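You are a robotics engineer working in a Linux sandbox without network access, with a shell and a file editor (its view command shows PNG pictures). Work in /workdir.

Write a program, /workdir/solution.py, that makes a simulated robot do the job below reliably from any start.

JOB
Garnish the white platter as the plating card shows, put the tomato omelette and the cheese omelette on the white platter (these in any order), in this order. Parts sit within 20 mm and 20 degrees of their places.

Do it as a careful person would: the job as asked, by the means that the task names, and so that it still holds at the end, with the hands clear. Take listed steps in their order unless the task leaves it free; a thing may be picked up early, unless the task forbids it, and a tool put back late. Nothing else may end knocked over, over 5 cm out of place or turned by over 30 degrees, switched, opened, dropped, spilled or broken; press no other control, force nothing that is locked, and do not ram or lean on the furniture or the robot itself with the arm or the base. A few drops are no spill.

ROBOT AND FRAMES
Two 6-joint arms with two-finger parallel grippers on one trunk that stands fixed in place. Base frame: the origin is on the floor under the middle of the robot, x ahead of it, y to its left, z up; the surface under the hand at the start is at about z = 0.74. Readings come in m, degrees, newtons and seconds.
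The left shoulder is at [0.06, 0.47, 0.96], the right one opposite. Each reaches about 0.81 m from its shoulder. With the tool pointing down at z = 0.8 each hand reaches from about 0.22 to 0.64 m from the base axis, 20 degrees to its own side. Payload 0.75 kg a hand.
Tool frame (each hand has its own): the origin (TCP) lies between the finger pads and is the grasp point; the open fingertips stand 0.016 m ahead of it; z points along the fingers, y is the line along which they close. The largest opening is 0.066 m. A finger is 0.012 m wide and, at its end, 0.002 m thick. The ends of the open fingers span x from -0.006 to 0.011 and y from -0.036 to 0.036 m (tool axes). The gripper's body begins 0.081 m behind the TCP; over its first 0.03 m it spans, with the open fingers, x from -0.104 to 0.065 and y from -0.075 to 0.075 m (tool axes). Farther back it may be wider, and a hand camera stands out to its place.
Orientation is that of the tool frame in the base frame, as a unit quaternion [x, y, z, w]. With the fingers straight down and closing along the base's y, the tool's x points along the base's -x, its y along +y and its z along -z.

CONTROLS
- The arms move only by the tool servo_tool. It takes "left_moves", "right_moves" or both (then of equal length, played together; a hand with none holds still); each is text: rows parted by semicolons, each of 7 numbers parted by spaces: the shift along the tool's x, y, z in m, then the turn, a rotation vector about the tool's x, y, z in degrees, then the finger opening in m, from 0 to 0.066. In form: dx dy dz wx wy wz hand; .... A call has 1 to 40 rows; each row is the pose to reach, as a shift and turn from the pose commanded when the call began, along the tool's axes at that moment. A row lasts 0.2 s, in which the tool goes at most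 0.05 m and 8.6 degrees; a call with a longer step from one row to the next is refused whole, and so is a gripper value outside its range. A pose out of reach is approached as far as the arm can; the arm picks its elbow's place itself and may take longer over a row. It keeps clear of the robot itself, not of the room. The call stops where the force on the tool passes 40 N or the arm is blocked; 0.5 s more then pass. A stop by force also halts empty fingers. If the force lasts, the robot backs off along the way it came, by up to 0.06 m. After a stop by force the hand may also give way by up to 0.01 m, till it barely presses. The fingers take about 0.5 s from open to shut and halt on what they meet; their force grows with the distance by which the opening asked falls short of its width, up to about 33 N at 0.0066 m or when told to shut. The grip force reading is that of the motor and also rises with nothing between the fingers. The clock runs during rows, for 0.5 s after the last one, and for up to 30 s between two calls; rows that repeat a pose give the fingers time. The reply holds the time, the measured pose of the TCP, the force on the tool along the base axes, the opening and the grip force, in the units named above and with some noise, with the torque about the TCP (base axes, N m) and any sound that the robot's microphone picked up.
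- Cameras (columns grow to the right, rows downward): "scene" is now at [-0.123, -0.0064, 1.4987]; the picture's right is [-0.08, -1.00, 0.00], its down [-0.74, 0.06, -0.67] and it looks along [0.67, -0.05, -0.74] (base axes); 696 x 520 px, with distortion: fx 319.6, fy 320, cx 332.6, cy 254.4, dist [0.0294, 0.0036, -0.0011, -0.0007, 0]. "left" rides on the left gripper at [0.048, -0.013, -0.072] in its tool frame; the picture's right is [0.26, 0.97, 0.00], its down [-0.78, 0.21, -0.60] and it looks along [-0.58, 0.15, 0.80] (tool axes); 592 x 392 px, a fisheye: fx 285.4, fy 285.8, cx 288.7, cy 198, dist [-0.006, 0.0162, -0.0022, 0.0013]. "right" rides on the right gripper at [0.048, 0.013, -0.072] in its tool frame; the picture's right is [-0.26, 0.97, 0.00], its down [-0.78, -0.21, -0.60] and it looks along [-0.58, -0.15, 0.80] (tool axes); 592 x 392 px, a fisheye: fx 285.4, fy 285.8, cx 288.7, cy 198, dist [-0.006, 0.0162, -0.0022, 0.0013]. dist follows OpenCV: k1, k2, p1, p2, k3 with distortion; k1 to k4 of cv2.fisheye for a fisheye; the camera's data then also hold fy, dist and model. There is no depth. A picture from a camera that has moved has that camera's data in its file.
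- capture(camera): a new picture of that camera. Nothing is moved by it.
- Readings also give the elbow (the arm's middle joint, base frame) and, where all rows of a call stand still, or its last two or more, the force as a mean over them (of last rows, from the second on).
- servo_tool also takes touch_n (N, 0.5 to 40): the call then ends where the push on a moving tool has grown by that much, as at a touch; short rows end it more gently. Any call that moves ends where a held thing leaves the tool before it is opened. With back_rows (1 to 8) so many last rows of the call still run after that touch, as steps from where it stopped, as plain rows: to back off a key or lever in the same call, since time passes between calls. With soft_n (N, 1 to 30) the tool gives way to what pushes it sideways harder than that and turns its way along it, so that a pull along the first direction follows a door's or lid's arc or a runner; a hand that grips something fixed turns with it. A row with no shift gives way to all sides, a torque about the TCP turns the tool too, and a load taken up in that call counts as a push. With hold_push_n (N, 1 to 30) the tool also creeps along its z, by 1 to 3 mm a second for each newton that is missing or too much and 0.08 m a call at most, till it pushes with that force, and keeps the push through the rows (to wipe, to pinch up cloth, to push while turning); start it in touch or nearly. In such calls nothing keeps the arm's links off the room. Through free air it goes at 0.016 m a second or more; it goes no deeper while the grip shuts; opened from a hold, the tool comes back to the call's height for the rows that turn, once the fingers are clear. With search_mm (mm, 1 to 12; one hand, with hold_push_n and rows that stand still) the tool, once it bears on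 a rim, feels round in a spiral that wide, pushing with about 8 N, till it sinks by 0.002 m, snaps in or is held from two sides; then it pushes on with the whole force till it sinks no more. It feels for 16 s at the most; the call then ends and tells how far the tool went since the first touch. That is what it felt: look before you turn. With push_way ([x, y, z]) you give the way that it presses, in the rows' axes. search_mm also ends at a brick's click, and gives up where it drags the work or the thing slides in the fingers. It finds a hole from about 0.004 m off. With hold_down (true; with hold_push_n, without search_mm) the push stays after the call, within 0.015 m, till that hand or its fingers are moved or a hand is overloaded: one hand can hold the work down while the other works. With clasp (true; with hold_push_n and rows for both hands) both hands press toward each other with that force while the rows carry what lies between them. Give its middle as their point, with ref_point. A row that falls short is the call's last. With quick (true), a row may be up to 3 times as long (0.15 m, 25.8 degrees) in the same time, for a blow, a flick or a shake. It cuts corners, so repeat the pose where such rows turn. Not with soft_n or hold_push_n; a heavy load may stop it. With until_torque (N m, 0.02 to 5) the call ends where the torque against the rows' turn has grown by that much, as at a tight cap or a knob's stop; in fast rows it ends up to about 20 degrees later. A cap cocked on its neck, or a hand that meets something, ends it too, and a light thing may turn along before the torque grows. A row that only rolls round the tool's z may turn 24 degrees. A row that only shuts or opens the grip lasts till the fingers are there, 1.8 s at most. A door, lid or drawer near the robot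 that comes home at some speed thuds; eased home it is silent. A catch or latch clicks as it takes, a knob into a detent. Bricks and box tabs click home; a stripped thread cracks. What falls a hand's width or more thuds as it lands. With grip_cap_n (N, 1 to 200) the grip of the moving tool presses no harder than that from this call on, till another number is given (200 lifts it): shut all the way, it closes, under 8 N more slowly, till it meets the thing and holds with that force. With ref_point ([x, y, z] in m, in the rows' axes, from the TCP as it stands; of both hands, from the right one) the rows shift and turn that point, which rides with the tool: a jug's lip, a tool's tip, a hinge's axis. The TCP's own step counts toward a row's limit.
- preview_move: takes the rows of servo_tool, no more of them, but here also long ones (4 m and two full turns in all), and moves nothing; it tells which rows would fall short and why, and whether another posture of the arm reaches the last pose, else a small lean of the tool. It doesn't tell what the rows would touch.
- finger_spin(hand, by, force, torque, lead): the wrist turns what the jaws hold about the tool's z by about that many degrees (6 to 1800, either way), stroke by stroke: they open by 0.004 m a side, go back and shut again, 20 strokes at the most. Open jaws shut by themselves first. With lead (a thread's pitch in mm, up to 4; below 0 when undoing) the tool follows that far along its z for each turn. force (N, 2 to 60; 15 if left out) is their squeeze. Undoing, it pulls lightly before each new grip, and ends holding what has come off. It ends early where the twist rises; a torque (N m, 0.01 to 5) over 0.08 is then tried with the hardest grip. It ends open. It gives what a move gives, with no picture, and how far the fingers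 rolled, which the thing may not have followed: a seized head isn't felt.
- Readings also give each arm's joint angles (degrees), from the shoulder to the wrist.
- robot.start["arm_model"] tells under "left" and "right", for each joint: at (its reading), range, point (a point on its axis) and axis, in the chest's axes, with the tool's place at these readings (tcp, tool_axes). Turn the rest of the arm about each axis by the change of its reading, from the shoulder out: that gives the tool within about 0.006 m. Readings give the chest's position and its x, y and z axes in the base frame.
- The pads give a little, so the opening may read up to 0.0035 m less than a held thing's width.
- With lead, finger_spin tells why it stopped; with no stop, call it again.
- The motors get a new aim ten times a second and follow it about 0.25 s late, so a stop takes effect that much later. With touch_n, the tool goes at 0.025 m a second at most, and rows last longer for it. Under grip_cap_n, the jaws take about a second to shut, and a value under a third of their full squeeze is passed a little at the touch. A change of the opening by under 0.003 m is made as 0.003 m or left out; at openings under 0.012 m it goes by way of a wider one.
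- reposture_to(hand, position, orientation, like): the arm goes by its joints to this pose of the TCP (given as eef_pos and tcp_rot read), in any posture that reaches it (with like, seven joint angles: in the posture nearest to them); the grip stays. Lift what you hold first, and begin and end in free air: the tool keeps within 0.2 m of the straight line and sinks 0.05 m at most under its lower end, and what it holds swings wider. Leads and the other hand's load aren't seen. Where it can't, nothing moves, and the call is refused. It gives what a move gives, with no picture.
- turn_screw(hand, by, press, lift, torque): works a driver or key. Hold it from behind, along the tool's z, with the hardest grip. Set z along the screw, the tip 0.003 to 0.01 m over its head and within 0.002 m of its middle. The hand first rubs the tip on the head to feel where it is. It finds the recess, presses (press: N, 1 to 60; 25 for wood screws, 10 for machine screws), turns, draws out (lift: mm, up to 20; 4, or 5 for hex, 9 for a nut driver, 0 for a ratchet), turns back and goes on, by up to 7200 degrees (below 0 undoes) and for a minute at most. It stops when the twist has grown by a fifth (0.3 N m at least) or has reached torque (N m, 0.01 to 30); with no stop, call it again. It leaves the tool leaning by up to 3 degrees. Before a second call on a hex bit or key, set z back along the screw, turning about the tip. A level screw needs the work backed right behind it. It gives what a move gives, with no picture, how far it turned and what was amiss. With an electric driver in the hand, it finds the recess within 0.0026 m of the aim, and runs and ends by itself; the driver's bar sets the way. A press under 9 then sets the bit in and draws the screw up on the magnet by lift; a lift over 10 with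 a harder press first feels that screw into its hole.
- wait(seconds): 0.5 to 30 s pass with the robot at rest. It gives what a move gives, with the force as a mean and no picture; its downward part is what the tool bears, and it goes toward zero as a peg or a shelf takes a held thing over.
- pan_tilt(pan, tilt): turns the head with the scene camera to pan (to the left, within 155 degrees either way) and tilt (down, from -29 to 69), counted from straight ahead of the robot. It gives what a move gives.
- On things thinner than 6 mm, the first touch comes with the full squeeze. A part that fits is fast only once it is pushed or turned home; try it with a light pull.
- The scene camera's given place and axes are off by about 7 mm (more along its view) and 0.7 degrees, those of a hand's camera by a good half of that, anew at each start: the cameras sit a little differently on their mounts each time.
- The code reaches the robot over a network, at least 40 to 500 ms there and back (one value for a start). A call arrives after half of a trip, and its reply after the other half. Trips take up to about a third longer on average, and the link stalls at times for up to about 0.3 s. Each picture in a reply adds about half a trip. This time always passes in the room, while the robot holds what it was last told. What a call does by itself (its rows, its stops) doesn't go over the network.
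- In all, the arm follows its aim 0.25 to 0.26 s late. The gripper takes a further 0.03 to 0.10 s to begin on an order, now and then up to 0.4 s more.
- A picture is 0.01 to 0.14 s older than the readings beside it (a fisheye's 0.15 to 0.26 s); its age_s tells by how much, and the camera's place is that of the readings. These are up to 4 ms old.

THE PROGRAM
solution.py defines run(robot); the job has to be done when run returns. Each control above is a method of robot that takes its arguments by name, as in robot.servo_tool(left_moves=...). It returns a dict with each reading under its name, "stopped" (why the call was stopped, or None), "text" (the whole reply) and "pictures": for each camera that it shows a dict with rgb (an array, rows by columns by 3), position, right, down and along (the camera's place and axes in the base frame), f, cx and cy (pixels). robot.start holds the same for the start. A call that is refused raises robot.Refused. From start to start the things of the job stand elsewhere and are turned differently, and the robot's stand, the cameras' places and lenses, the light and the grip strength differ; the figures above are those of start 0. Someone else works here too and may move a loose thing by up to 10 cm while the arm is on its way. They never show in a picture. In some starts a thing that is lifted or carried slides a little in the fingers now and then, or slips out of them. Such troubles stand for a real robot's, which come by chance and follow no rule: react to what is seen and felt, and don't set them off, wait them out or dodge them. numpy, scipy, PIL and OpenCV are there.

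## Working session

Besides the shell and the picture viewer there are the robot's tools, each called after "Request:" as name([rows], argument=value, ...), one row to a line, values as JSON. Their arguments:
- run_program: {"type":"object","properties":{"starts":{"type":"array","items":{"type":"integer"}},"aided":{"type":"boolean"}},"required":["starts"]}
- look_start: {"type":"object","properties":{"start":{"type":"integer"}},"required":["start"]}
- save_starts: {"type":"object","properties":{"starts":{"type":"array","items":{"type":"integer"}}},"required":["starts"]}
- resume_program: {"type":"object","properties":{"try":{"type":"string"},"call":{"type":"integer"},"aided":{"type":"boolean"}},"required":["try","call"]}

Start 0 reads:
time_s: 0.0
left_eef_pos: [0.3481, 0.0549, 1.0169]
left_tcp_rot: [0.003, 1.0, 0.007, -0.004]
left_contact_force: [-0.1, -0.5, -0.4]
left_moment: [0.01, 0.01, -0.01]
left_opening: 0.066
left_gripper_force: 0.1
left_joint angles: [55.2, 32.3, 0.0, 51.0, 0.0, 97.6, 54.9]
left_elbow: [0.1799, 0.297, 1.182]
right_eef_pos: [0.4126, -0.2839, 1.0344]
right_tcp_rot: [-0.001, 1.0, -0.004, -0.006]
right_contact_force: [-0.3, -1.0, -0.3]
right_moment: [0.0, 0.03, -0.01]
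right_opening: 0.066
right_gripper_force: 0.1
right_joint angles: [27.9, 8.2, 0.0, 84.5, -0.1, 88.2, 27.7]
right_elbow: [0.15, -0.422, 1.248]
chest position: [-0.0001, -0.0, 0.9601]
chest axes: [[1.0, 0.0, 0.0], [0.0, 1.0, 0.0], [0.0, 0.0, 1.0]]
head pan, tilt: [-4.3, 48.1]
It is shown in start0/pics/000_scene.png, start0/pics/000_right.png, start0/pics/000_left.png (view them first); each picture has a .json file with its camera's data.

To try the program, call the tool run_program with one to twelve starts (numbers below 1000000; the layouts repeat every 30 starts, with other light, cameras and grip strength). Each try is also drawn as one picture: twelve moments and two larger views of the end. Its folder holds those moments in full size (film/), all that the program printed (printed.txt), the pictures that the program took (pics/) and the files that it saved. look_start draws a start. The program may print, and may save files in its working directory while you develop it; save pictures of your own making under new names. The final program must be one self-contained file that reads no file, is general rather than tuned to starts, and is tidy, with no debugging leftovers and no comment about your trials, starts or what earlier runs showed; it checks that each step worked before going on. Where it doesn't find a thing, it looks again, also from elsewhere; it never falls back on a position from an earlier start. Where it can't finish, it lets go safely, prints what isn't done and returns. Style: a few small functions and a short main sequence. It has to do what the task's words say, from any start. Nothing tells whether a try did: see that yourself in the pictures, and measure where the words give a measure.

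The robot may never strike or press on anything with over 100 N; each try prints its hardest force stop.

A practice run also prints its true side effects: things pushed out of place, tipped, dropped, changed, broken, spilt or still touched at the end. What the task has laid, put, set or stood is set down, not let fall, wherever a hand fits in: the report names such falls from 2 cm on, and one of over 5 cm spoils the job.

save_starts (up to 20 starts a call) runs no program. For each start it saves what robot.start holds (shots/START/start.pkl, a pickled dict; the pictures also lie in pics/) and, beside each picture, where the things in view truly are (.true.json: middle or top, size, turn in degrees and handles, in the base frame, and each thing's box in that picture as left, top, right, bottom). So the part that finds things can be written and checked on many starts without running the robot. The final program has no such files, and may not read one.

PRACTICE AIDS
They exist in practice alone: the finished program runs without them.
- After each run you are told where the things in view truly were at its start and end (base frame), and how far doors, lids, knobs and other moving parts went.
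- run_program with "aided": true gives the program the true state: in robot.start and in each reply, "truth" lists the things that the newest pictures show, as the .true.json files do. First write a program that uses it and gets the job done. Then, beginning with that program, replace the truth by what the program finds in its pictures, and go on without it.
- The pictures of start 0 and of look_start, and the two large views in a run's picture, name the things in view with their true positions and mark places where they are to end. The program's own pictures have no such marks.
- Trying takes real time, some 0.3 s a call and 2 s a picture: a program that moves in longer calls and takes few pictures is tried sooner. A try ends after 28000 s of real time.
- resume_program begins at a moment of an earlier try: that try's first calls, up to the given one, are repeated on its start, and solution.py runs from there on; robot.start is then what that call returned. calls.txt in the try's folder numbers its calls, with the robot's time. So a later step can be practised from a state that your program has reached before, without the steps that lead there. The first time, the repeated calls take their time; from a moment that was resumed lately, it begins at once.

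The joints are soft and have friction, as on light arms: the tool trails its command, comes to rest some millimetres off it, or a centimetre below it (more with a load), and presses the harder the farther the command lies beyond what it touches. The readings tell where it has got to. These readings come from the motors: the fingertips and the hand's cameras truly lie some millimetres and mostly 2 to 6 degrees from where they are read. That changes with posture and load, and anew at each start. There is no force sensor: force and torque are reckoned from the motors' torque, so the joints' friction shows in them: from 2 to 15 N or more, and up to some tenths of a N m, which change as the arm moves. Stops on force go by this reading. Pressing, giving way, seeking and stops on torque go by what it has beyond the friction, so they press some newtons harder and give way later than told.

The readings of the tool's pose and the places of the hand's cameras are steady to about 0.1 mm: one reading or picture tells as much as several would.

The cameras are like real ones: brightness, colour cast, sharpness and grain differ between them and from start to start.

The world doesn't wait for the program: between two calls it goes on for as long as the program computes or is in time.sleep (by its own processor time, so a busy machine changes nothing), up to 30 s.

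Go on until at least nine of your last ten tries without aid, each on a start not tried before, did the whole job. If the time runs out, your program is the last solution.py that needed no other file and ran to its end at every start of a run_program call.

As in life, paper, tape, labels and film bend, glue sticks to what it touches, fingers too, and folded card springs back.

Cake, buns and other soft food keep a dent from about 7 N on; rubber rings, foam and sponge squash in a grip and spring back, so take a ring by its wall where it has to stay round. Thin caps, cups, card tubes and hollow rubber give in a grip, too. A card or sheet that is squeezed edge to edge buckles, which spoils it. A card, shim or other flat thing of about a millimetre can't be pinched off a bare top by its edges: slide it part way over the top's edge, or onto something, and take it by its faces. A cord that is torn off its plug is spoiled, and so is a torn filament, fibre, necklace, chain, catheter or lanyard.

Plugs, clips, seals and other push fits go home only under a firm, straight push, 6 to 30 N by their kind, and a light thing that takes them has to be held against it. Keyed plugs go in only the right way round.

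```bash
cd /workdir; ls -laR . | head -50; cat start0/pics/*.json; nproc; free -g; python3 -c "import cv2, scipy, numpy, sys; print(cv2.__version__, scipy.__version__, numpy.__version__, sys.version)"
```

```text
.:
total 16
drwxr-xr-x  4 agent agent 4096 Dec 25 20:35 .
drwxr-xr-x 22 root  root  4096 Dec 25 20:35 ..
drwxr-xr-x  2 agent agent 4096 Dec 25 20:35 pics
drwxr-xr-x  3 agent agent 4096 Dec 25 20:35 start0

./pics:
total 8
drwxr-xr-x 2 agent agent 4096 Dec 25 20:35 .
drwxr-xr-x 4 agent agent 4096 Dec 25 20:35 ..

./start0:
total 12
drwxr-xr-x 3 agent agent 4096 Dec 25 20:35 .
drwxr-xr-x 4 agent agent 4096 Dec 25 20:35 ..
drwxr-xr-x 2 agent agent 4096 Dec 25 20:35 pics

./start0/pics:
total 1224
drwxr-xr-x 2 agent agent   4096 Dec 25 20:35 .
drwxr-xr-x 3 agent agent   4096 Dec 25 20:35 ..
-rw-r--r-- 1 agent agent    273 Jan  1  1970 000_left.json
-rw-r--r-- 1 agent agent 377640 Jan  1  1970 000_left.png
-rw-r--r-- 1 agent agent    277 Jan  1  1970 000_right.json
-rw-r--r-- 1 agent agent 318419 Jan  1  1970 000_right.png
-rw-r--r-- 1 agent agent    278 Jan  1  1970 000_scene.json
-rw-r--r-- 1 agent agent 528920 Jan  1  1970 000_scene.png
{"position": [0.3002, 0.0402, 1.0901], "right": [-0.2507, 0.9679, 0.0152], "down": [0.7813, 0.193, 0.5935], "along": [0.5716, 0.1606, -0.8046], "f": 285.4, "cx": 288.7, "cy": 198.0, "fy": 285.8, "dist": [-0.006, 0.0162, -0.0022, 0.0013], "model": "fisheye", "age_s": 0.242}{"position": [0.3652, -0.2706, 1.1057], "right": [0.2539, 0.9672, -0.0108], "down": [0.7827, -0.1989, 0.5897], "along": [0.5682, -0.1582, -0.8075], "f": 285.4, "cx": 288.7, "cy": 198.0, "fy": 285.8, "dist": [-0.006, 0.0162, -0.0022, 0.0013], "model": "fisheye", "age_s": 0.208}{"position": [-0.123, -0.0064, 1.4987], "right": [-0.0757, -0.9971, 0.0], "down": [-0.7416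, 0.0563, -0.6684], "along": [0.6665, -0.0506, -0.7438], "f": 319.6, "cx": 332.6, "cy": 254.4, "fy": 320.0, "dist": [0.0294, 0.0036, -0.0011, -0.0007, 0], "model": "radial", "age_s": 0.02}2
               total        used        free      shared  buff/cache   available
Mem:               3           0           3           0           0           3
Swap:              0           0           0
4.12.0 1.16.1 2.3.5 3.13.15 (main, Aug  5 2026, 12:25:43) [GCC 15.3.0]
```

View /workdir/start0/pics/000_scene.png

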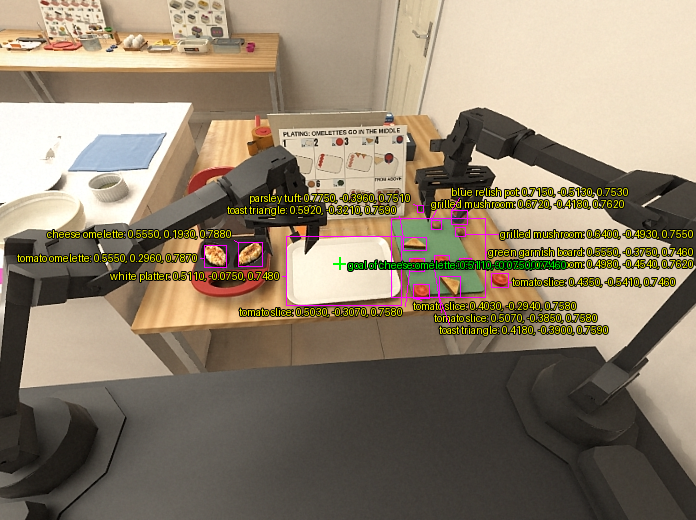

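View /workdir/start0/pics/000_left.png

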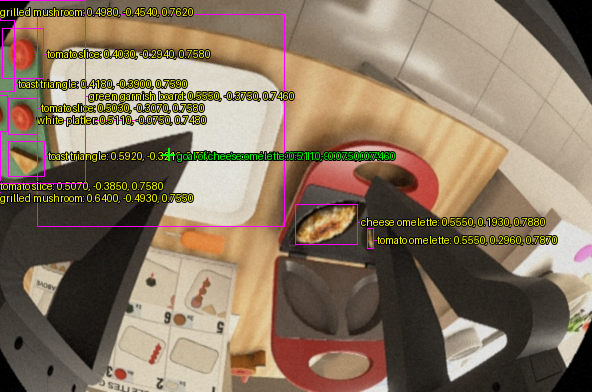

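View /workdir/start0/pics/000_right.png

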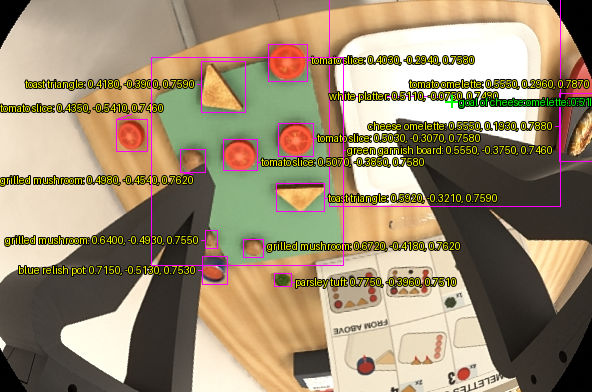

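Request:
save_starts(starts=[0,1,2,3,4,5,6,7,8,9,10,11,12,13,14,15,16,17,18,19])

```text
shots/0: start.pkl, pics/000_scene.true.json, pics/000_right.true.json, pics/000_left.true.json
shots/1: start.pkl, pics/000_scene.true.json, pics/000_right.true.json, pics/000_left.true.json
shots/2: start.pkl, pics/000_scene.true.json, pics/000_right.true.json, pics/000_left.true.json
shots/3: start.pkl, pics/000_scene.true.json, pics/000_right.true.json, pics/000_left.true.json
shots/4: start.pkl, pics/000_scene.true.json, pics/000_right.true.json, pics/000_left.true.json
shots/5: start.pkl, pics/000_scene.true.json, pics/000_right.true.json, pics/000_left.true.json
shots/6: start.pkl, pics/000_scene.true.json, pics/000_right.true.json, pics/000_left.true.json
shots/7: start.pkl, pics/000_scene.true.json, pics/000_right.true.json, pics/000_left.true.json
shots/8: start.pkl, pics/000_scene.true.json, pics/000_right.true.json, pics/000_left.true.json
shots/9: start.pkl, pics/000_scene.true.json, pics/000_right.true.json, pics/000_left.true.json
shots/10: start.pkl, pics/000_scene.true.json, pics/000_right.true.json, pics/000_left.true.json
shots/11: start.pkl, pics/000_scene.true.json, pics/000_right.true.json, pics/000_left.true.json
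shots/12: start.pkl, pics/000_scene.true.json, pics/000_right.true.json, pics/000_left.true.json
shots/13: start.pkl, pics/000_scene.true.json, pics/000_right.true.json, pics/000_left.true.json
shots/14: start.pkl, pics/000_scene.true.json, pics/000_right.true.json, pics/000_left.true.json
shots/15: start.pkl, pics/000_scene.true.json, pics/000_right.true.json, pics/000_left.true.json
shots/16: start.pkl, pics/000_scene.true.json, pics/000_right.true.json, pics/000_left.true.json
shots/17: start.pkl, pics/000_scene.true.json, pics/000_right.true.json, pics/000_left.true.json
shots/18: start.pkl, pics/000_scene.true.json, pics/000_right.true.json, pics/000_left.true.json
shots/19: start.pkl, pics/000_scene.true.json, pics/000_right.true.json, pics/000_left.true.json
```

Request:
look_start(start=1)

```text
time_s: 0.0
left_eef_pos: [0.3378, 0.1029, 1.0427]
left_tcp_rot: [0.002, 1.0, 0.007, -0.004]
left_contact_force: [-1.3, 0.4, 0.5]
left_moment: [-0.03, 0.01, 0.01]
left_opening: 0.0659
left_gripper_force: 0.2
left_joint angles: [52.9, 21.4, 0.0, 63.9, 0.0, 95.7, 52.7]
left_elbow: [0.159, 0.3392, 1.218]
right_eef_pos: [0.3493, -0.2283, 0.9847]
right_tcp_rot: [-0.002, 1.0, -0.004, -0.005]
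right_contact_force: [1.3, 0.1, -0.7]
right_moment: [0.01, 0.01, 0.01]
right_opening: 0.0659
right_gripper_force: 0.0
right_joint angles: [39.9, 5.4, 0.0, 97.8, 0.0, 77.6, 39.7]
right_elbow: [0.127, -0.4139, 1.253]
chest position: [-0.0, -0.0, 0.9601]
chest axes: [[1.0, 0.0, 0.0], [0.0, 1.0, 0.0], [0.0, 0.0, 1.0]]
head pan, tilt: [-14.6, 60.0]
pictures: runs/002_start1/pics/000_scene.png, runs/002_start1/pics/000_right.png, runs/002_start1/pics/000_left.png
```

Request:
save_starts(starts=[20,21,22,23,24,25,26,27,28,29,30,31,32,33,34,35,36,37,38,39])

```text
shots/20: start.pkl, pics/000_scene.true.json, pics/000_right.true.json, pics/000_left.true.json
shots/21: start.pkl, pics/000_scene.true.json, pics/000_right.true.json, pics/000_left.true.json
shots/22: start.pkl, pics/000_scene.true.json, pics/000_right.true.json, pics/000_left.true.json
shots/23: start.pkl, pics/000_scene.true.json, pics/000_right.true.json, pics/000_left.true.json
shots/24: start.pkl, pics/000_scene.true.json, pics/000_right.true.json, pics/000_left.true.json
shots/25: start.pkl, pics/000_scene.true.json, pics/000_right.true.json, pics/000_left.true.json
shots/26: start.pkl, pics/000_scene.true.json, pics/000_right.true.json, pics/000_left.true.json
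shots/27: start.pkl, pics/000_scene.true.json, pics/000_right.true.json, pics/000_left.true.json
shots/28: start.pkl, pics/000_scene.true.json, pics/000_right.true.json, pics/000_left.true.json
shots/29: start.pkl, pics/000_scene.true.json, pics/000_right.true.json, pics/000_left.true.json
shots/30: start.pkl, pics/000_scene.true.json, pics/000_right.true.json, pics/000_left.true.json
shots/31: start.pkl, pics/000_scene.true.json, pics/000_right.true.json, pics/000_left.true.json
shots/32: start.pkl, pics/000_scene.true.json, pics/000_right.true.json, pics/000_left.true.json
shots/33: start.pkl, pics/000_scene.true.json, pics/000_right.true.json, pics/000_left.true.json
shots/34: start.pkl, pics/000_scene.true.json, pics/000_right.true.json, pics/000_left.true.json
shots/35: start.pkl, pics/000_scene.true.json, pics/000_right.true.json, pics/000_left.true.json
shots/36: start.pkl, pics/000_scene.true.json, pics/000_right.true.json, pics/000_left.true.json
shots/37: start.pkl, pics/000_scene.true.json, pics/000_right.true.json, pics/000_left.true.json
shots/38: start.pkl, pics/000_scene.true.json, pics/000_right.true.json, pics/000_left.true.json
shots/39: start.pkl, pics/000_scene.true.json, pics/000_right.true.json, pics/000_left.true.json
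```

```bash
cd /workdir; ls -R shots/0 runs pics| head -50; cat shots/0/pics/000_scene.true.json; echo; python3 -c "
import pickle
d=pickle.load(open('shots/0/start.pkl','rb'))
for k,v in d.items():
    if k=='pictures':
        for c,p in v.items(): print(c,{a:(b if a!='rgb' else b.shape) for a,b in p.items()})
    else: print(k, repr(v))
"
```

```text
pics:

runs:
002_start1

runs/002_start1:
pics

runs/002_start1/pics:
000_left.json
000_left.png
000_right.json
000_right.png
000_scene.json
000_scene.png

shots/0:
pics
start.pkl

shots/0/pics:
000_left.json
000_left.png
000_left.true.json
000_right.json
000_right.png
000_right.true.json
000_scene.json
000_scene.png
000_scene.true.json
{"time_s": 0.0, "things": [{"name": "white platter", "centre": [0.511, -0.075, 0.748], "size": [0.331, 0.251, 0.017], "yaw": -88.0, "tilt": 0, "foot_top_z": [0.74, 0.757], "box": [286, 236, 401, 305]}, {"name": "tomato slice", "centre": [0.403, -0.294, 0.758], "size": [0.044, 0.043, 0.013], "yaw": 80.0, "tilt": 0, "foot_top_z": [0.752, 0.765], "box": [413, 284, 429, 298]}, {"name": "tomato slice", "centre": [0.435, -0.541, 0.746], "size": [0.044, 0.043, 0.013], "yaw": 120.0, "tilt": 0, "foot_top_z": [0.74, 0.753], "box": [491, 273, 508, 287]}, {"name": "tomato slice", "centre": [0.507, -0.385, 0.758], "size": [0.044, 0.043, 0.013], "yaw": 140.0, "tilt": 0, "foot_top_z": [0.752, 0.765], "box": [434, 255, 449, 268]}, {"name": "tomato slice", "centre": [0.503, -0.307, 0.758], "size": [0.044, 0.043, 0.013], "yaw": -70.0, "tilt": 0, "foot_top_z": [0.752, 0.765], "box": [409, 258, 424, 271]}, {"name": "grilled mushroom", "centre": [0.498, -0.454, 0.762], "size": [0.034, 0.032, 0.019], "yaw": 28.0, "tilt": 0, "foot_top_z": [0.752, 0.771], "box": [459, 258, 471, 267]}, {"name": "grilled mushroom",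 "centre": [0.672, -0.418, 0.762], "size": [0.034, 0.032, 0.019], "yaw": 164.0, "tilt": 0, "foot_top_z": [0.752, 0.771], "box": [431, 220, 441, 229]}, {"name": "grilled mushroom", "centre": [0.64, -0.493, 0.755], "size": [0.034, 0.032, 0.019], "yaw": -148.0, "tilt": 31, "foot_top_z": [0.735, 0.775], "box": [455, 227, 465, 236]}, {"name": "toast triangle", "centre": [0.592, -0.321, 0.759], "size": [0.07, 0.039, 0.014], "yaw": -100.0, "tilt": 0, "foot_top_z": [0.752, 0.766], "box": [403, 237, 426, 250]}, {"name": "toast triangle", "centre": [0.418, -0.39, 0.759], "size": [0.07, 0.039, 0.014], "yaw": -161.0, "tilt": 0, "foot_top_z": [0.752, 0.766], "box": [439, 276, 460, 297]}, {"name": "blue relish pot", "centre": [0.715, -0.513, 0.753], "size": [0.05, 0.05, 0.027], "yaw": 85.0, "tilt": 0, "foot_top_z": [0.74, 0.767], "box": [451, 210, 467, 224]}, {"name": "parsley tuft", "centre": [0.775, -0.396, 0.751], "size": [0.035, 0.033, 0.022], "yaw": -32.0, "tilt": 0, "foot_top_z": [0.74, 0.762], "box": [417, 205, 423, 212]}, {"name": "tomato omelette", "centre": [0.555, 0.296, 0.787], "corners": [[0.515, 0.285, 0.787], [0.52, 0.264, 0.787], [0.599, 0.323, 0.786], [0.586, 0.329, 0.791]], "top_z": 0.801, "box": [204, 245, 226, 267]}, {"name": "white platter", "top": [0.511, -0.075, 0.746], "size": [0.292, 0.212], "yaw": -88.0}, {"name": "cheese omelette", "centre": [0.555, 0.193, 0.788], "corners": [[0.516, 0.213, 0.786], [0.592, 0.16, 0.784], [0.591, 0.182, 0.784], [0.519, 0.226, 0.783]], "top_z": 0.801, "box": [238, 242, 262, 266]}, {"name": "green garnish board", "centre": [0.555, -0.375, 0.746], "size": [0.21, 0.32, 0.012], "yaw": -90.0, "tilt": 0, "foot_top_z": [0.74, 0.752], "box": [391, 218, 485, 297]}]}
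stopped None
text 'time_s: 0.0\nleft_eef_pos: [0.3481, 0.0549, 1.0169]\nleft_tcp_rot: [0.003, 1.0, 0.007, -0.004]\nleft_contact_force: [-0.1, -0.5, -0.4]\nleft_moment: [0.01, 0.01, -0.01]\nleft_opening: 0.066\nleft_gripper_force: 0.1\nleft_joint angles: [55.2, 32.3, 0.0, 51.0, 0.0, 97.6, 54.9]\nleft_elbow: [0.1799, 0.297, 1.182]\nright_eef_pos: [0.4126, -0.2839, 1.0344]\nright_tcp_rot: [-0.001, 1.0, -0.004, -0.006]\nright_contact_force: [-0.3, -1.0, -0.3]\nright_moment: [0.0, 0.03, -0.01]\nright_opening: 0.066\nright_gripper_force: 0.1\nright_joint angles: [27.9, 8.2, 0.0, 84.5, -0.1, 88.2, 27.7]\nright_elbow: [0.15, -0.422, 1.248]\nchest position: [-0.0001, -0.0, 0.9601]\nchest axes: [[1.0, 0.0, 0.0], [0.0, 1.0, 0.0], [0.0, 0.0, 1.0]]\nhead pan, tilt: [-4.3, 48.1]'
time_s 0.0
left_eef_pos [0.3481, 0.0549, 1.0169]
left_tcp_rot [0.003, 1.0, 0.007, -0.004]
left_contact_force [-0.1, -0.5, -0.4]
left_moment [0.01, 0.01, -0.01]
left_opening 0.066
left_gripper_force 0.1
left_joint angles [55.2, 32.3, 0.0, 51.0, 0.0, 97.6, 54.9]
left_elbow [0.1799, 0.297, 1.182]
right_eef_pos [0.4126, -0.2839, 1.0344]
right_tcp_rot [-0.001, 1.0, -0.004, -0.006]
right_contact_force [-0.3, -1.0, -0.3]
right_moment [0.0, 0.03, -0.01]
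right_opening 0.066
right_gripper_force 0.1
right_joint angles [27.9, 8.2, 0.0, 84.5, -0.1, 88.2, 27.7]
right_elbow [0.15, -0.422, 1.248]
chest position [-0.0001, -0.0, 0.9601]
chest axes [[1.0, 0.0, 0.0], [0.0, 1.0, 0.0], [0.0, 0.0, 1.0]]
head pan, tilt [-4.3, 48.1]
scene {'position': array([-0.123 , -0.0064,  1.4987]), 'right': array([-0.0757, -0.9971,  0.    ]), 'down': array([-0.7416,  0.0563, -0.6684]), 'along': array([ 0.6665, -0.0506, -0.7438]), 'f': 319.6, 'cx': 332.6, 'cy': 254.4, 'fy': 320.0, 'dist': array([ 0.0294,  0.0036, -0.0011, -0.0007,  0.    ]), 'model': 'radial', 'age_s': 0.02, 'rgb': (520, 696, 3)}
right {'position': array([ 0.3652, -0.2706,  1.1057]), 'right': array([ 0.2539,  0.9672, -0.0108]), 'down': array([ 0.7827, -0.1989,  0.5897]), 'along': array([ 0.5682, -0.1582, -0.8075]), 'f': 285.4, 'cx': 288.7, 'cy': 198.0, 'fy': 285.8, 'dist': array([-0.006 ,  0.0162, -0.0022,  0.0013]), 'model': 'fisheye', 'age_s': 0.208, 'rgb': (392, 592, 3)}
left {'position': array([0.3002, 0.0402, 1.0901]), 'right': array([-0.2507,  0.9679,  0.0152]), 'down': array([0.7813, 0.193 , 0.5935]), 'along': array([ 0.5716,  0.1606, -0.8046]), 'f': 285.4, 'cx': 288.7, 'cy': 198.0, 'fy': 285.8, 'dist': array([-0.006 ,  0.0162, -0.0022,  0.0013]), 'model': 'fisheye', 'age_s': 0.242, 'rgb': (392, 592, 3)}
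arm_model {'left': {'at': [55.24, 32.28, 0.0, 51.03, 0.03, 97.64, 54.89], 'range': [[-175.0, 175.0], [-104.0, 70.0], [0.0, 0.0], [2.0, 178.0], [-175.0, 175.0], [-105.0, 126.0], [-175.0, 175.0]], 'point': [[0.06, 0.47, -0.048], [0.06, 0.47, 0.0], [0.06, 0.47, 0.0], [0.1801, 0.297, 0.2218], [0.2933, 0.1338, 0.2451], [0.3499, 0.0522, 0.2568], [0.3489, 0.0536, 0.152]], 'axis': [[0.0, 0.0, -1.0], [0.8215, 0.5702, 0.0], [0.0, 0.0, 0.0], [0.8215, 0.5702, 0.0], [-0.5663, 0.8159, -0.1164], [0.8216, 0.5701, -0.0005], [0.01, -0.0134, 0.9999]], 'slides': [False, False, False, False, False, False, False], 'tcp': [0.348, 0.0549, 0.057], 'tool_axes': [[-0.9999, 0.0053, 0.0092], [0.0054, 0.9999, 0.0134], [-0.0092, 0.0134, -0.9999]]}, 'right': {'at': [27.87, 8.24, 0.0, 84.48, -0.08, 88.17, 27.7], 'range': [[-175.0, 175.0], [-104.0, 70.0], [0.0, 0.0], [2.0, 178.0], [-175.0, 175.0], [-105.0, 126.0], [-175.0, 175.0]], 'point': [[0.06, -0.47, -0.0481], [0.06, -0.47, 0.0], [0.06, -0.47, 0.0], [0.1501, -0.4223, 0.2884], [0.3267, -0.329, 0.2789], [0.415, -0.2823, 0.2741], [0.4137, -0.2832, 0.1694]], 'axis': [[0.0, 0.0, 1.0], [-0.4674, 0.884, 0.0], [0.0, 0.0, 0.0], [-0.4674, 0.884, 0.0], [0.883, 0.4669, -0.0475], [-0.4675, 0.884, -0.0014], [-0.0132, -0.0086, -0.9999]], 'slides': [False, False, False, False, False, False, False], 'tcp': [0.4125, -0.284, 0.0744], 'tool_axes': [[-0.9999, -0.0022, 0.0124], [-0.0023, 1.0, -0.0085], [-0.0124, -0.0086, -0.9999]]}}
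```

View /workdir/runs/002_start1/pics/000_scene.png

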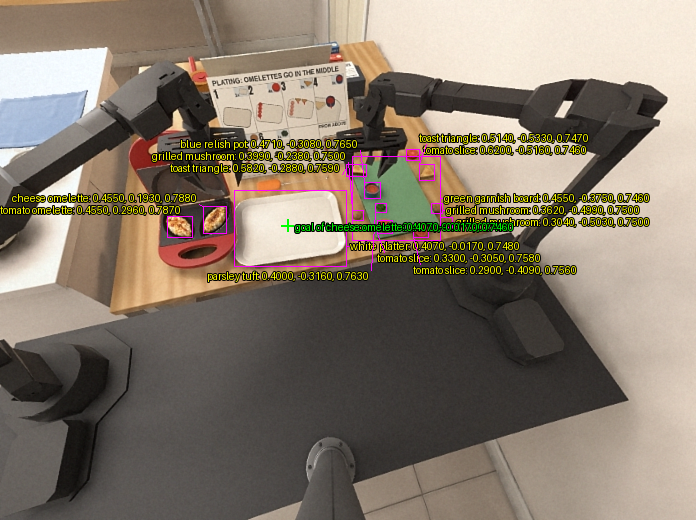

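```bash
cd /workdir; mkdir -p w; cat > w/montage.py <<'E'
import cv2, numpy as np, sys
def mont(ims, cols):
    h=max(i.shape[0] for i in ims); w=max(i.shape[1] for i in ims)
    rows=(len(ims)+cols-1)//cols
    out=np.zeros((rows*h,cols*w,3),np.uint8)
    for k,i in enumerate(ims):
        r,c=divmod(k,cols); out[r*h:r*h+i.shape[0],c*w:c*w+i.shape[1]]=i
    return out
E
cd w; python3 -c "
import cv2
from montage import *
for b in range(2):
    ims=[cv2.imread(f'../shots/{s}/pics/000_scene.png') for s in range(b*6,b*6+6)]
    cv2.imwrite(f'm{b}.png',mont(ims,3))
"
cd ..; python3 - <<'E'
import json
for s in range(40):
    t=json.load(open(f'shots/{s}/pics/000_scene.true.json'))['things']
    names={}
    for c in ['scene','left','right']:
        for x in json.load(open(f'shots/{s}/pics/000_{c}.true.json'))['things']:
            if 'centre' in x: names[(x['name'],tuple(x['centre']))]=x
    from collections import Counter
    print(s, dict(Counter(k[0] for k in names)))
E
```

```text
0 {'white platter': 1, 'tomato slice': 4, 'grilled mushroom': 3, 'toast triangle': 2, 'blue relish pot': 1, 'parsley tuft': 1, 'tomato omelette': 1, 'cheese omelette': 1, 'green garnish board': 1}
1 {'white platter': 1, 'tomato slice': 4, 'grilled mushroom': 3, 'toast triangle': 2, 'blue relish pot': 1, 'parsley tuft': 1, 'tomato omelette': 1, 'cheese omelette': 1, 'green garnish board': 1}
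2 {'white platter': 1, 'tomato slice': 4, 'grilled mushroom': 3, 'toast triangle': 2, 'blue relish pot': 1, 'parsley tuft': 1, 'tomato omelette': 1, 'cheese omelette': 1, 'green garnish board': 1}
3 {'white platter': 1, 'tomato slice': 4, 'grilled mushroom': 3, 'toast triangle': 2, 'blue relish pot': 1, 'parsley tuft': 1, 'tomato omelette': 1, 'cheese omelette': 1, 'green garnish board': 1}
4 {'white platter': 1, 'tomato slice': 4, 'grilled mushroom': 3, 'toast triangle': 2, 'blue relish pot': 1, 'parsley tuft': 1, 'tomato omelette': 1, 'cheese omelette': 1, 'omelette iron lid': 1}
5 {'white platter': 1, 'tomato slice': 4, 'grilled mushroom': 3, 'toast triangle': 2, 'blue relish pot': 1, 'parsley tuft': 1, 'tomato omelette': 1, 'cheese omelette': 1, 'green garnish board': 1}
6 {'white platter': 1, 'tomato slice': 4, 'grilled mushroom': 3, 'toast triangle': 2, 'blue relish pot': 1, 'parsley tuft': 1, 'tomato omelette': 1, 'cheese omelette': 1, 'green garnish board': 1}
7 {'white platter': 1, 'tomato slice': 4, 'grilled mushroom': 3, 'toast triangle': 2, 'blue relish pot': 1, 'parsley tuft': 1, 'tomato omelette': 1, 'cheese omelette': 1, 'green garnish board': 1}
8 {'white platter': 1, 'tomato slice': 4, 'grilled mushroom': 3, 'toast triangle': 2, 'blue relish pot': 1, 'parsley tuft': 1, 'tomato omelette': 1, 'cheese omelette': 1, 'green garnish board': 1}
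9 {'white platter': 1, 'tomato slice': 4, 'grilled mushroom': 3, 'toast triangle': 2, 'blue relish pot': 1, 'parsley tuft': 1, 'tomato omelette': 1, 'cheese omelette': 1, 'green garnish board': 1}
10 {'white platter': 1, 'tomato slice': 4, 'grilled mushroom': 3, 'toast triangle': 2, 'blue relish pot': 1, 'parsley tuft': 1, 'tomato omelette': 1, 'cheese omelette': 1, 'green garnish board': 1}
11 {'white platter': 1, 'tomato slice': 4, 'grilled mushroom': 3, 'toast triangle': 2, 'blue relish pot': 1, 'parsley tuft': 1, 'tomato omelette': 1, 'cheese omelette': 1, 'omelette iron lid': 1}
12 {'white platter': 1, 'tomato slice': 4, 'grilled mushroom': 3, 'toast triangle': 2, 'blue relish pot': 1, 'parsley tuft': 1, 'tomato omelette': 1, 'cheese omelette': 1, 'green garnish board': 1}
13 {'white platter': 1, 'tomato slice': 4, 'grilled mushroom': 3, 'toast triangle': 2, 'blue relish pot': 1, 'parsley tuft': 1, 'tomato omelette': 1, 'cheese omelette': 1, 'green garnish board': 1}
14 {'white platter': 1, 'tomato slice': 4, 'grilled mushroom': 3, 'toast triangle': 2, 'blue relish pot': 1, 'parsley tuft': 1, 'tomato omelette': 1, 'cheese omelette': 1, 'green garnish board': 1}
15 {'white platter': 1, 'tomato slice': 4, 'grilled mushroom': 3, 'toast triangle': 2, 'blue relish pot': 1, 'parsley tuft': 1, 'tomato omelette': 1, 'cheese omelette': 1, 'green garnish board': 1}
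16 {'white platter': 1, 'tomato slice': 4, 'grilled mushroom': 3, 'toast triangle': 2, 'blue relish pot': 1, 'parsley tuft': 1, 'tomato omelette': 1, 'cheese omelette': 1, 'green garnish board': 1}
17 {'white platter': 1, 'tomato slice': 4, 'grilled mushroom': 3, 'toast triangle': 2, 'blue relish pot': 1, 'parsley tuft': 1, 'tomato omelette': 1, 'cheese omelette': 1, 'green garnish board': 1}
18 {'white platter': 1, 'tomato slice': 4, 'grilled mushroom': 3, 'toast triangle': 2, 'blue relish pot': 1, 'parsley tuft': 1, 'tomato omelette': 1, 'cheese omelette': 1, 'green garnish board': 1}
19 {'white platter': 1, 'tomato slice': 4, 'grilled mushroom': 3, 'toast triangle': 2, 'blue relish pot': 1, 'parsley tuft': 1, 'tomato omelette': 1, 'cheese omelette': 1, 'green garnish board': 1}
20 {'white platter': 1, 'tomato slice': 4, 'grilled mushroom': 3, 'toast triangle': 2, 'blue relish pot': 1, 'parsley tuft': 1, 'tomato omelette': 1, 'cheese omelette': 1, 'green garnish board': 1}
21 {'white platter': 1, 'tomato slice': 4, 'grilled mushroom': 3, 'toast triangle': 2, 'blue relish pot': 1, 'parsley tuft': 1, 'tomato omelette': 1, 'cheese omelette': 1, 'green garnish board': 1}
22 {'white platter': 1, 'tomato slice': 4, 'grilled mushroom': 3, 'toast triangle': 2, 'blue relish pot': 1, 'parsley tuft': 1, 'tomato omelette': 1, 'cheese omelette': 1, 'omelette iron lid': 1}
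23 {'white platter': 1, 'tomato slice': 4, 'grilled mushroom': 3, 'toast triangle': 2, 'blue relish pot': 1, 'parsley tuft': 1, 'tomato omelette': 1, 'cheese omelette': 1, 'green garnish board': 1}
24 {'white platter': 1, 'tomato slice': 4, 'grilled mushroom': 3, 'toast triangle': 2, 'blue relish pot': 1, 'parsley tuft': 1, 'tomato omelette': 1, 'cheese omelette': 1, 'green garnish board': 1}
25 {'white platter': 1, 'tomato slice': 4, 'grilled mushroom': 3, 'toast triangle': 2, 'blue relish pot': 1, 'parsley tuft': 1, 'tomato omelette': 1, 'cheese omelette': 1, 'green garnish board': 1}
26 {'white platter': 1, 'tomato slice': 4, 'grilled mushroom': 3, 'toast triangle': 2, 'blue relish pot': 1, 'parsley tuft': 1, 'tomato omelette': 1, 'cheese omelette': 1, 'green garnish board': 1}
27 {'white platter': 1, 'tomato slice': 4, 'grilled mushroom': 3, 'toast triangle': 2, 'blue relish pot': 1, 'parsley tuft': 1, 'tomato omelette': 1, 'cheese omelette': 1, 'green garnish board': 1}
28 {'white platter': 1, 'tomato slice': 4, 'grilled mushroom': 3, 'toast triangle': 2, 'blue relish pot': 1, 'parsley tuft': 1, 'tomato omelette': 1, 'cheese omelette': 1, 'green garnish board': 1}
29 {'white platter': 1, 'tomato slice': 4, 'grilled mushroom': 3, 'toast triangle': 2, 'blue relish pot': 1, 'parsley tuft': 1, 'tomato omelette': 1, 'cheese omelette': 1, 'green garnish board': 1}
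30 {'white platter': 1, 'tomato slice': 4, 'grilled mushroom': 3, 'toast triangle': 2, 'blue relish pot': 1, 'parsley tuft': 1, 'tomato omelette': 1, 'cheese omelette': 1, 'omelette iron lid': 1}
31 {'white platter': 1, 'tomato slice': 4, 'grilled mushroom': 3, 'toast triangle': 2, 'blue relish pot': 1, 'parsley tuft': 1, 'tomato omelette': 1, 'cheese omelette': 1, 'omelette iron lid': 1}
32 {'white platter': 1, 'tomato slice': 4, 'grilled mushroom': 3, 'toast triangle': 2, 'blue relish pot': 1, 'parsley tuft': 1, 'tomato omelette': 1, 'cheese omelette': 1, 'green garnish board': 1}
33 {'white platter': 1, 'tomato slice': 4, 'grilled mushroom': 3, 'toast triangle': 2, 'blue relish pot': 1, 'parsley tuft': 1, 'tomato omelette': 1, 'cheese omelette': 1, 'green garnish board': 1}
34 {'white platter': 1, 'tomato slice': 4, 'grilled mushroom': 3, 'toast triangle': 2, 'blue relish pot': 1, 'parsley tuft': 1, 'tomato omelette': 1, 'cheese omelette': 1, 'omelette iron lid': 1}
35 {'white platter': 1, 'tomato slice': 4, 'grilled mushroom': 3, 'toast triangle': 2, 'blue relish pot': 1, 'parsley tuft': 1, 'tomato omelette': 1, 'cheese omelette': 1, 'omelette iron lid': 1}
36 {'white platter': 1, 'tomato slice': 4, 'grilled mushroom': 3, 'toast triangle': 2, 'blue relish pot': 1, 'parsley tuft': 1, 'tomato omelette': 1, 'cheese omelette': 1, 'green garnish board': 1}
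37 {'white platter': 1, 'tomato slice': 4, 'grilled mushroom': 3, 'toast triangle': 2, 'blue relish pot': 1, 'parsley tuft': 1, 'tomato omelette': 1, 'cheese omelette': 1, 'omelette iron lid': 1}
38 {'white platter': 1, 'tomato slice': 4, 'grilled mushroom': 3, 'toast triangle': 2, 'blue relish pot': 1, 'parsley tuft': 1, 'tomato omelette': 1, 'cheese omelette': 1, 'green garnish board': 1}
39 {'white platter': 1, 'tomato slice': 4, 'grilled mushroom': 3, 'toast triangle': 2, 'blue relish pot': 1, 'parsley tuft': 1, 'tomato omelette': 1, 'cheese omelette': 1, 'green garnish board': 1}
```

View /workdir/w/m0.png

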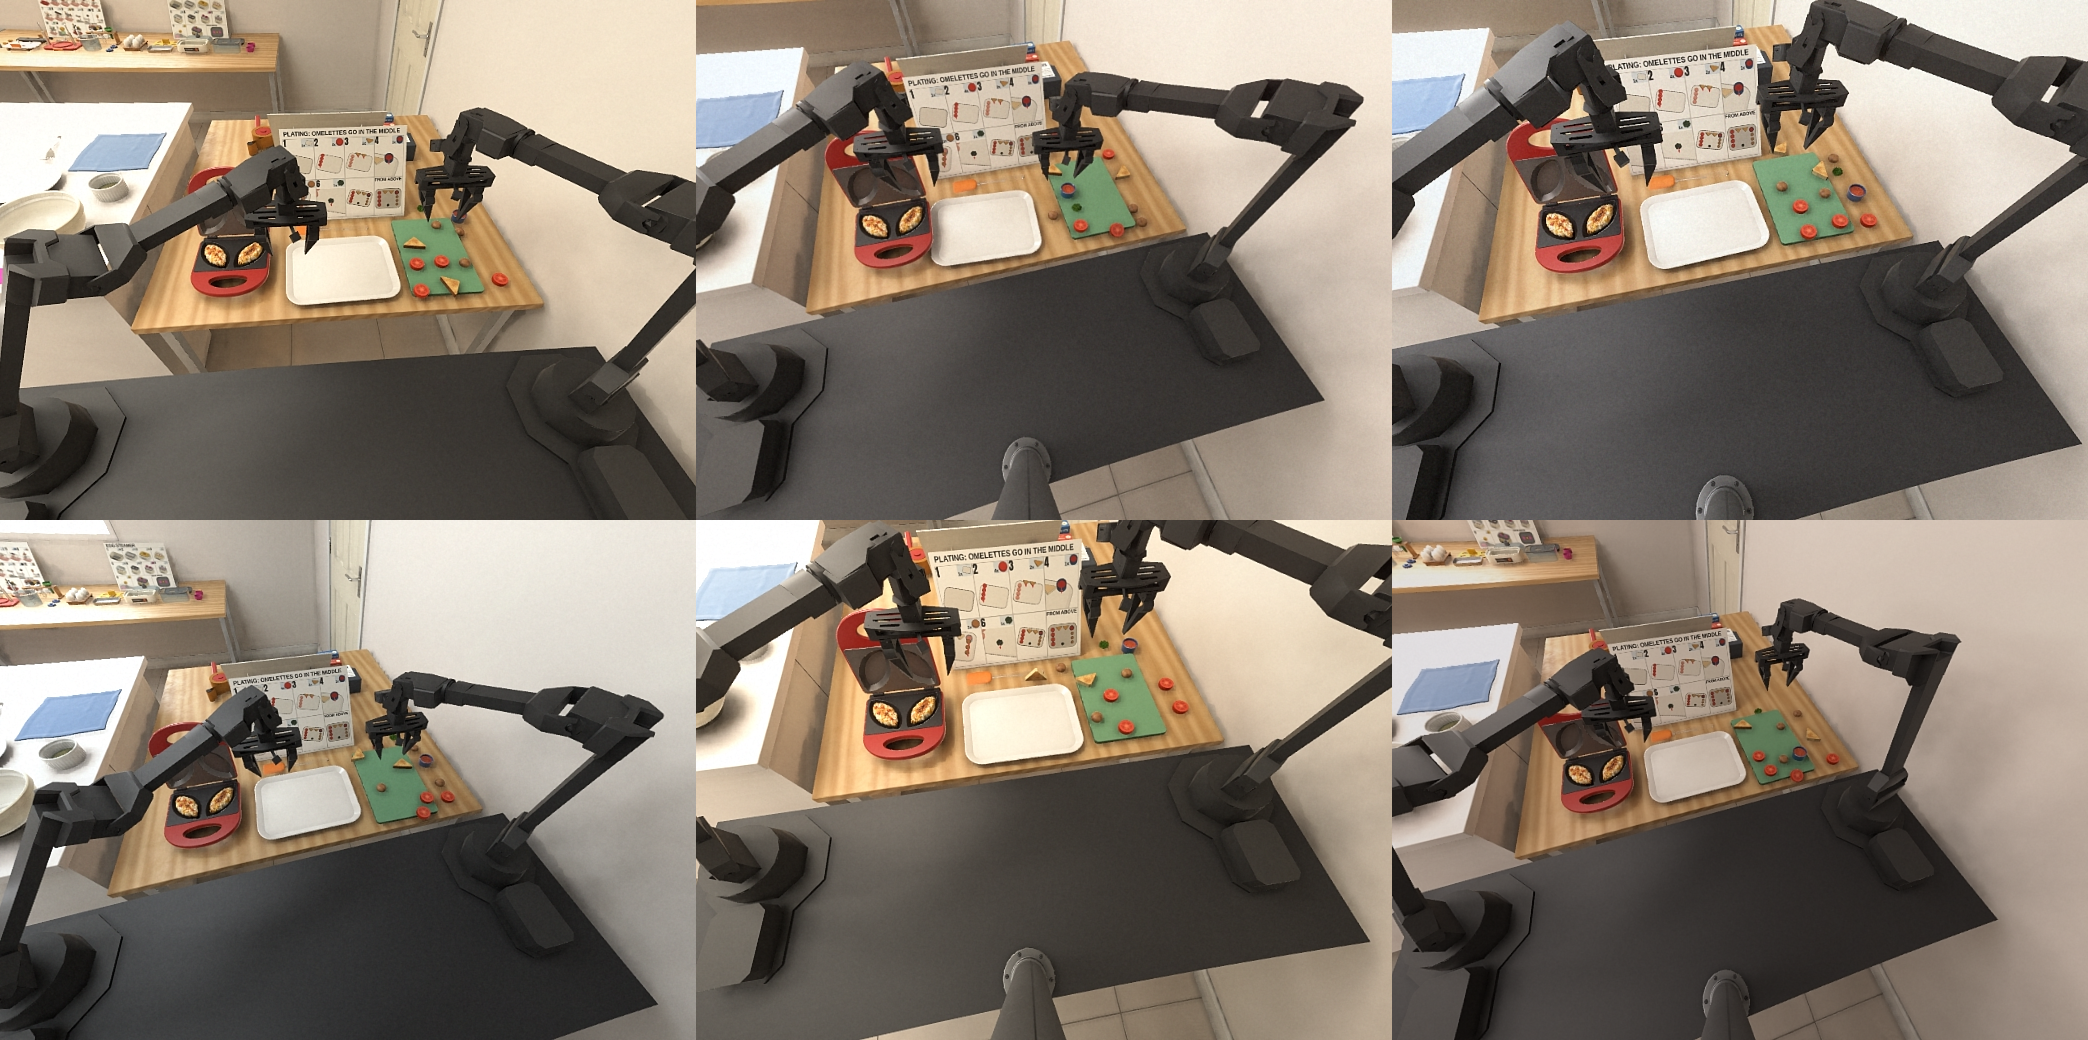

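```bash
cd /workdir; python3 - <<'E'
import json, pickle
for s in range(40):
    names={}
    for c in ['scene','left','right']:
        for x in json.load(open(f'shots/{s}/pics/000_{c}.true.json'))['things']:
            if 'centre' in x: names[(x['name'],tuple(x['centre']))]=x
    d=pickle.load(open(f'shots/{s}/start.pkl','rb'))
    out=f"{s} "
    for (n,c),x in sorted(names.items()):
        sh={'white platter':'PL','tomato slice':'t','grilled mushroom':'m','toast triangle':'T','blue relish pot':'P','parsley tuft':'g','tomato omelette':'Ot','cheese omelette':'Oc','green garnish board':'B','omelette iron lid':'L'}[n]
        if sh in('PL','B','Ot','Oc','L'): out+=f"{sh}{list(c)} {x.get('yaw','')} "
    out+=' tilted:'+str([(n[:7],x['tilt']) for (n,c),x in names.items() if x.get('tilt',0)>2 and 'lid' not in n])
    print(out)
print([x for x in json.load(open(f'shots/4/pics/000_scene.true.json'))['things'] if 'lid' in x['name']])
E
```

```text
0 Oc[0.555, 0.193, 0.788]  B[0.555, -0.375, 0.746] -90.0 Ot[0.555, 0.296, 0.787]  PL[0.511, -0.075, 0.748] -88.0  tilted:[('grilled', 31)]
1 Oc[0.455, 0.193, 0.788]  B[0.455, -0.375, 0.746] -90.0 Ot[0.455, 0.296, 0.787]  PL[0.407, -0.017, 0.748] -94.0  tilted:[('tomato ', 30)]
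2 Oc[0.455, 0.193, 0.788]  B[0.455, -0.375, 0.746] -90.0 Ot[0.455, 0.297, 0.787]  PL[0.415, -0.076, 0.748] -87.0  tilted:[]
3 Oc[0.455, 0.193, 0.788]  B[0.432, -0.381, 0.746] -91.0 Ot[0.455, 0.296, 0.787]  PL[0.42, -0.07, 0.748] -90.0  tilted:[('tomato ', 20)]
4 Oc[0.455, 0.193, 0.788]  L[0.559, 0.245, 0.876]  Ot[0.455, 0.296, 0.787]  PL[0.398, -0.075, 0.748] -91.0  tilted:[('toast t', 90), ('parsley', 180)]
5 Oc[0.455, 0.193, 0.788]  B[0.436, -0.366, 0.746] -88.0 Ot[0.455, 0.296, 0.787]  PL[0.42, -0.07, 0.748] -90.0  tilted:[('tomato ', 27), ('parsley', 35)]
6 Oc[0.455, 0.193, 0.788]  B[0.455, -0.375, 0.746] -90.0 Ot[0.455, 0.296, 0.787]  PL[0.407, -0.052, 0.748] -86.0  tilted:[('tomato ', 23), ('tomato ', 29)]
7 Oc[0.455, 0.193, 0.788]  B[0.454, -0.37, 0.746] -92.0 Ot[0.455, 0.296, 0.787]  PL[0.397, -0.068, 0.748] -90.0  tilted:[('tomato ', 26), ('toast t', 15)]
8 Oc[0.455, 0.193, 0.788]  B[0.455, -0.375, 0.746] -90.0 Ot[0.455, 0.297, 0.787]  PL[0.42, -0.051, 0.748] 90.0  tilted:[('tomato ', 22)]
9 Oc[0.455, 0.193, 0.788]  B[0.455, -0.375, 0.746] -90.0 Ot[0.455, 0.296, 0.787]  PL[0.42, -0.07, 0.748] -90.0  tilted:[('tomato ', 36), ('toast t', 14)]
10 Oc[0.455, 0.193, 0.788]  B[0.455, -0.375, 0.746] -90.0 Ot[0.455, 0.296, 0.787]  PL[0.409, -0.048, 0.748] -95.0  tilted:[('blue re', 23)]
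11 Oc[0.455, 0.193, 0.788]  L[0.559, 0.245, 0.876]  Ot[0.455, 0.296, 0.787]  PL[0.415, -0.029, 0.748] -87.0  tilted:[]
12 Oc[0.455, 0.193, 0.788]  B[0.455, -0.375, 0.746] -90.0 Ot[0.455, 0.296, 0.787]  PL[0.411, -0.078, 0.748] -91.0  tilted:[('grilled', 47), ('grilled', 32)]
13 Oc[0.455, 0.193, 0.788]  B[0.455, -0.375, 0.746] -90.0 Ot[0.455, 0.296, 0.787]  PL[0.417, -0.057, 0.748] -88.0  tilted:[('tomato ', 32), ('tomato ', 23), ('parsley', 46)]
14 Oc[0.455, 0.193, 0.788]  B[0.455, -0.375, 0.746] -90.0 Ot[0.455, 0.296, 0.787]  PL[0.418, -0.062, 0.748] -91.0  tilted:[]
15 Oc[0.455, 0.193, 0.788]  B[0.455, -0.375, 0.746] -90.0 Ot[0.455, 0.296, 0.787]  PL[0.41, -0.051, 0.748] -93.0  tilted:[]
16 Oc[0.455, 0.193, 0.788]  B[0.455, -0.375, 0.746] -90.0 Ot[0.455, 0.296, 0.787]  PL[0.395, -0.072, 0.748] -89.0  tilted:[('tomato ', 24), ('blue re', 26), ('parsley', 180)]
17 Oc[0.455, 0.193, 0.788]  B[0.455, -0.375, 0.746] -90.0 Ot[0.455, 0.296, 0.787]  PL[0.396, -0.068, 0.748] -89.0  tilted:[('tomato ', 19), ('tomato ', 22), ('parsley', 34)]
18 Oc[0.455, 0.193, 0.788]  B[0.455, -0.375, 0.746] -90.0 Ot[0.455, 0.296, 0.787]  PL[0.393, -0.052, 0.748] 94.0  tilted:[('grilled', 23), ('toast t', 17)]
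19 Oc[0.505, 0.193, 0.788]  B[0.505, -0.375, 0.746] -90.0 Ot[0.505, 0.296, 0.787]  PL[0.47, -0.07, 0.748] -90.0  tilted:[('tomato ', 31), ('toast t', 19)]
20 Oc[0.455, 0.193, 0.788]  B[0.455, -0.375, 0.746] -90.0 Ot[0.455, 0.296, 0.787]  PL[0.411, -0.054, 0.748] -90.0  tilted:[('tomato ', 19)]
21 Oc[0.455, 0.193, 0.788]  B[0.454, -0.372, 0.746] -91.0 Ot[0.455, 0.296, 0.787]  PL[0.407, -0.08, 0.748] -90.0  tilted:[('tomato ', 20), ('toast t', 30), ('parsley', 39)]
22 Oc[0.455, 0.193, 0.788]  L[0.559, 0.245, 0.876]  Ot[0.455, 0.296, 0.787]  PL[0.415, -0.053, 0.748] -89.0  tilted:[('grilled', 32)]
23 Oc[0.455, 0.193, 0.788]  B[0.455, -0.375, 0.746] -90.0 Ot[0.455, 0.297, 0.787]  PL[0.418, -0.07, 0.748] -90.0  tilted:[('toast t', 18)]
24 Oc[0.555, 0.193, 0.788]  B[0.555, -0.375, 0.746] -90.0 Ot[0.555, 0.296, 0.787]  PL[0.502, -0.06, 0.748] -86.0  tilted:[('grilled', 133)]
25 Oc[0.455, 0.193, 0.788]  B[0.455, -0.375, 0.746] -90.0 Ot[0.455, 0.296, 0.787]  PL[0.402, -0.046, 0.748] -88.0  tilted:[]
26 Oc[0.455, 0.193, 0.788]  B[0.455, -0.375, 0.746] -90.0 Ot[0.455, 0.296, 0.787]  PL[0.396, -0.074, 0.748] -91.0  tilted:[('blue re', 27)]
27 Oc[0.455, 0.193, 0.788]  B[0.455, -0.375, 0.746] -90.0 Ot[0.455, 0.296, 0.787]  PL[0.406, -0.062, 0.748] -87.0  tilted:[('toast t', 15)]
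28 Oc[0.455, 0.193, 0.788]  B[0.455, -0.375, 0.746] -90.0 Ot[0.455, 0.296, 0.787]  PL[0.408, -0.058, 0.748] -86.0  tilted:[('tomato ', 24), ('tomato ', 18), ('blue re', 24)]
29 Oc[0.505, 0.193, 0.788]  B[0.505, -0.375, 0.746] -90.0 Ot[0.505, 0.296, 0.787]  PL[0.457, -0.055, 0.748] -94.0  tilted:[('tomato ', 21), ('tomato ', 32), ('grilled', 142)]
30 Oc[0.555, 0.193, 0.788]  L[0.659, 0.245, 0.876]  Ot[0.555, 0.297, 0.787]  PL[0.511, -0.075, 0.748] -88.0  tilted:[('grilled', 31)]
31 Oc[0.455, 0.193, 0.788]  L[0.559, 0.245, 0.876]  Ot[0.455, 0.297, 0.787]  PL[0.407, -0.016, 0.748] -94.0  tilted:[('tomato ', 30)]
32 Oc[0.455, 0.193, 0.788]  B[0.455, -0.375, 0.746] -90.0 Ot[0.455, 0.296, 0.787]  PL[0.415, -0.076, 0.748] -87.0  tilted:[]
33 Oc[0.455, 0.193, 0.788]  B[0.432, -0.381, 0.746] -91.0 Ot[0.455, 0.296, 0.787]  PL[0.42, -0.07, 0.748] -90.0  tilted:[('tomato ', 20)]
34 Oc[0.455, 0.193, 0.788]  L[0.559, 0.245, 0.876]  Ot[0.455, 0.296, 0.787]  PL[0.398, -0.075, 0.748] -91.0  tilted:[('toast t', 90), ('parsley', 180)]
35 Oc[0.455, 0.193, 0.788]  L[0.559, 0.245, 0.876]  Ot[0.455, 0.296, 0.787]  PL[0.42, -0.07, 0.748] -90.0  tilted:[('tomato ', 27), ('parsley', 35)]
36 Oc[0.455, 0.193, 0.788]  B[0.455, -0.375, 0.746] -90.0 Ot[0.455, 0.296, 0.787]  PL[0.407, -0.052, 0.748] -86.0  tilted:[('tomato ', 23), ('tomato ', 29)]
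37 Oc[0.455, 0.193, 0.788]  L[0.559, 0.245, 0.876]  Ot[0.455, 0.296, 0.787]  PL[0.397, -0.068, 0.748] -90.0  tilted:[('tomato ', 26), ('toast t', 15)]
38 Oc[0.455, 0.193, 0.788]  B[0.455, -0.375, 0.746] -90.0 Ot[0.455, 0.296, 0.787]  PL[0.42, -0.051, 0.748] 90.0  tilted:[('tomato ', 22)]
39 Oc[0.455, 0.193, 0.788]  B[0.455, -0.375, 0.746] -90.0 Ot[0.455, 0.296, 0.787]  PL[0.42, -0.07, 0.748] -90.0  tilted:[('tomato ', 36), ('toast t', 14)]
[{'name': 'omelette iron lid', 'centre': [0.559, 0.245, 0.876], 'handles': [[0.579, 0.245, 0.993]], 'moves': 'turns', 'axis': [0.0, 1.0, 0.0], 'pivot': [0.526, 0.245, 0.794], 'now': 104.0, 'shut_open': [0.0, 104.0], 'box': [140, 87, 245, 175]}]
```

```bash
cd /workdir/w; python3 -c "
import cv2
from montage import *
ims=[]
for s in [4,1,2,0]:
    im=cv2.imread(f'../shots/{s}/pics/000_right.png')
    ims.append(cv2.resize(cv2.rotate(im,cv2.ROTATE_180),None,fx=1.5,fy=1.5,interpolation=cv2.INTER_CUBIC))
cv2.imwrite('m0.png',mont(ims,2))
im=cv2.imread(f'../shots/4/pics/000_scene.png')[0:260,120:520]
cv2.imwrite('m1.png',cv2.resize(im,None,fx=4,fy=4,interpolation=cv2.INTER_CUBIC))
"
```

```text
(no output)
```

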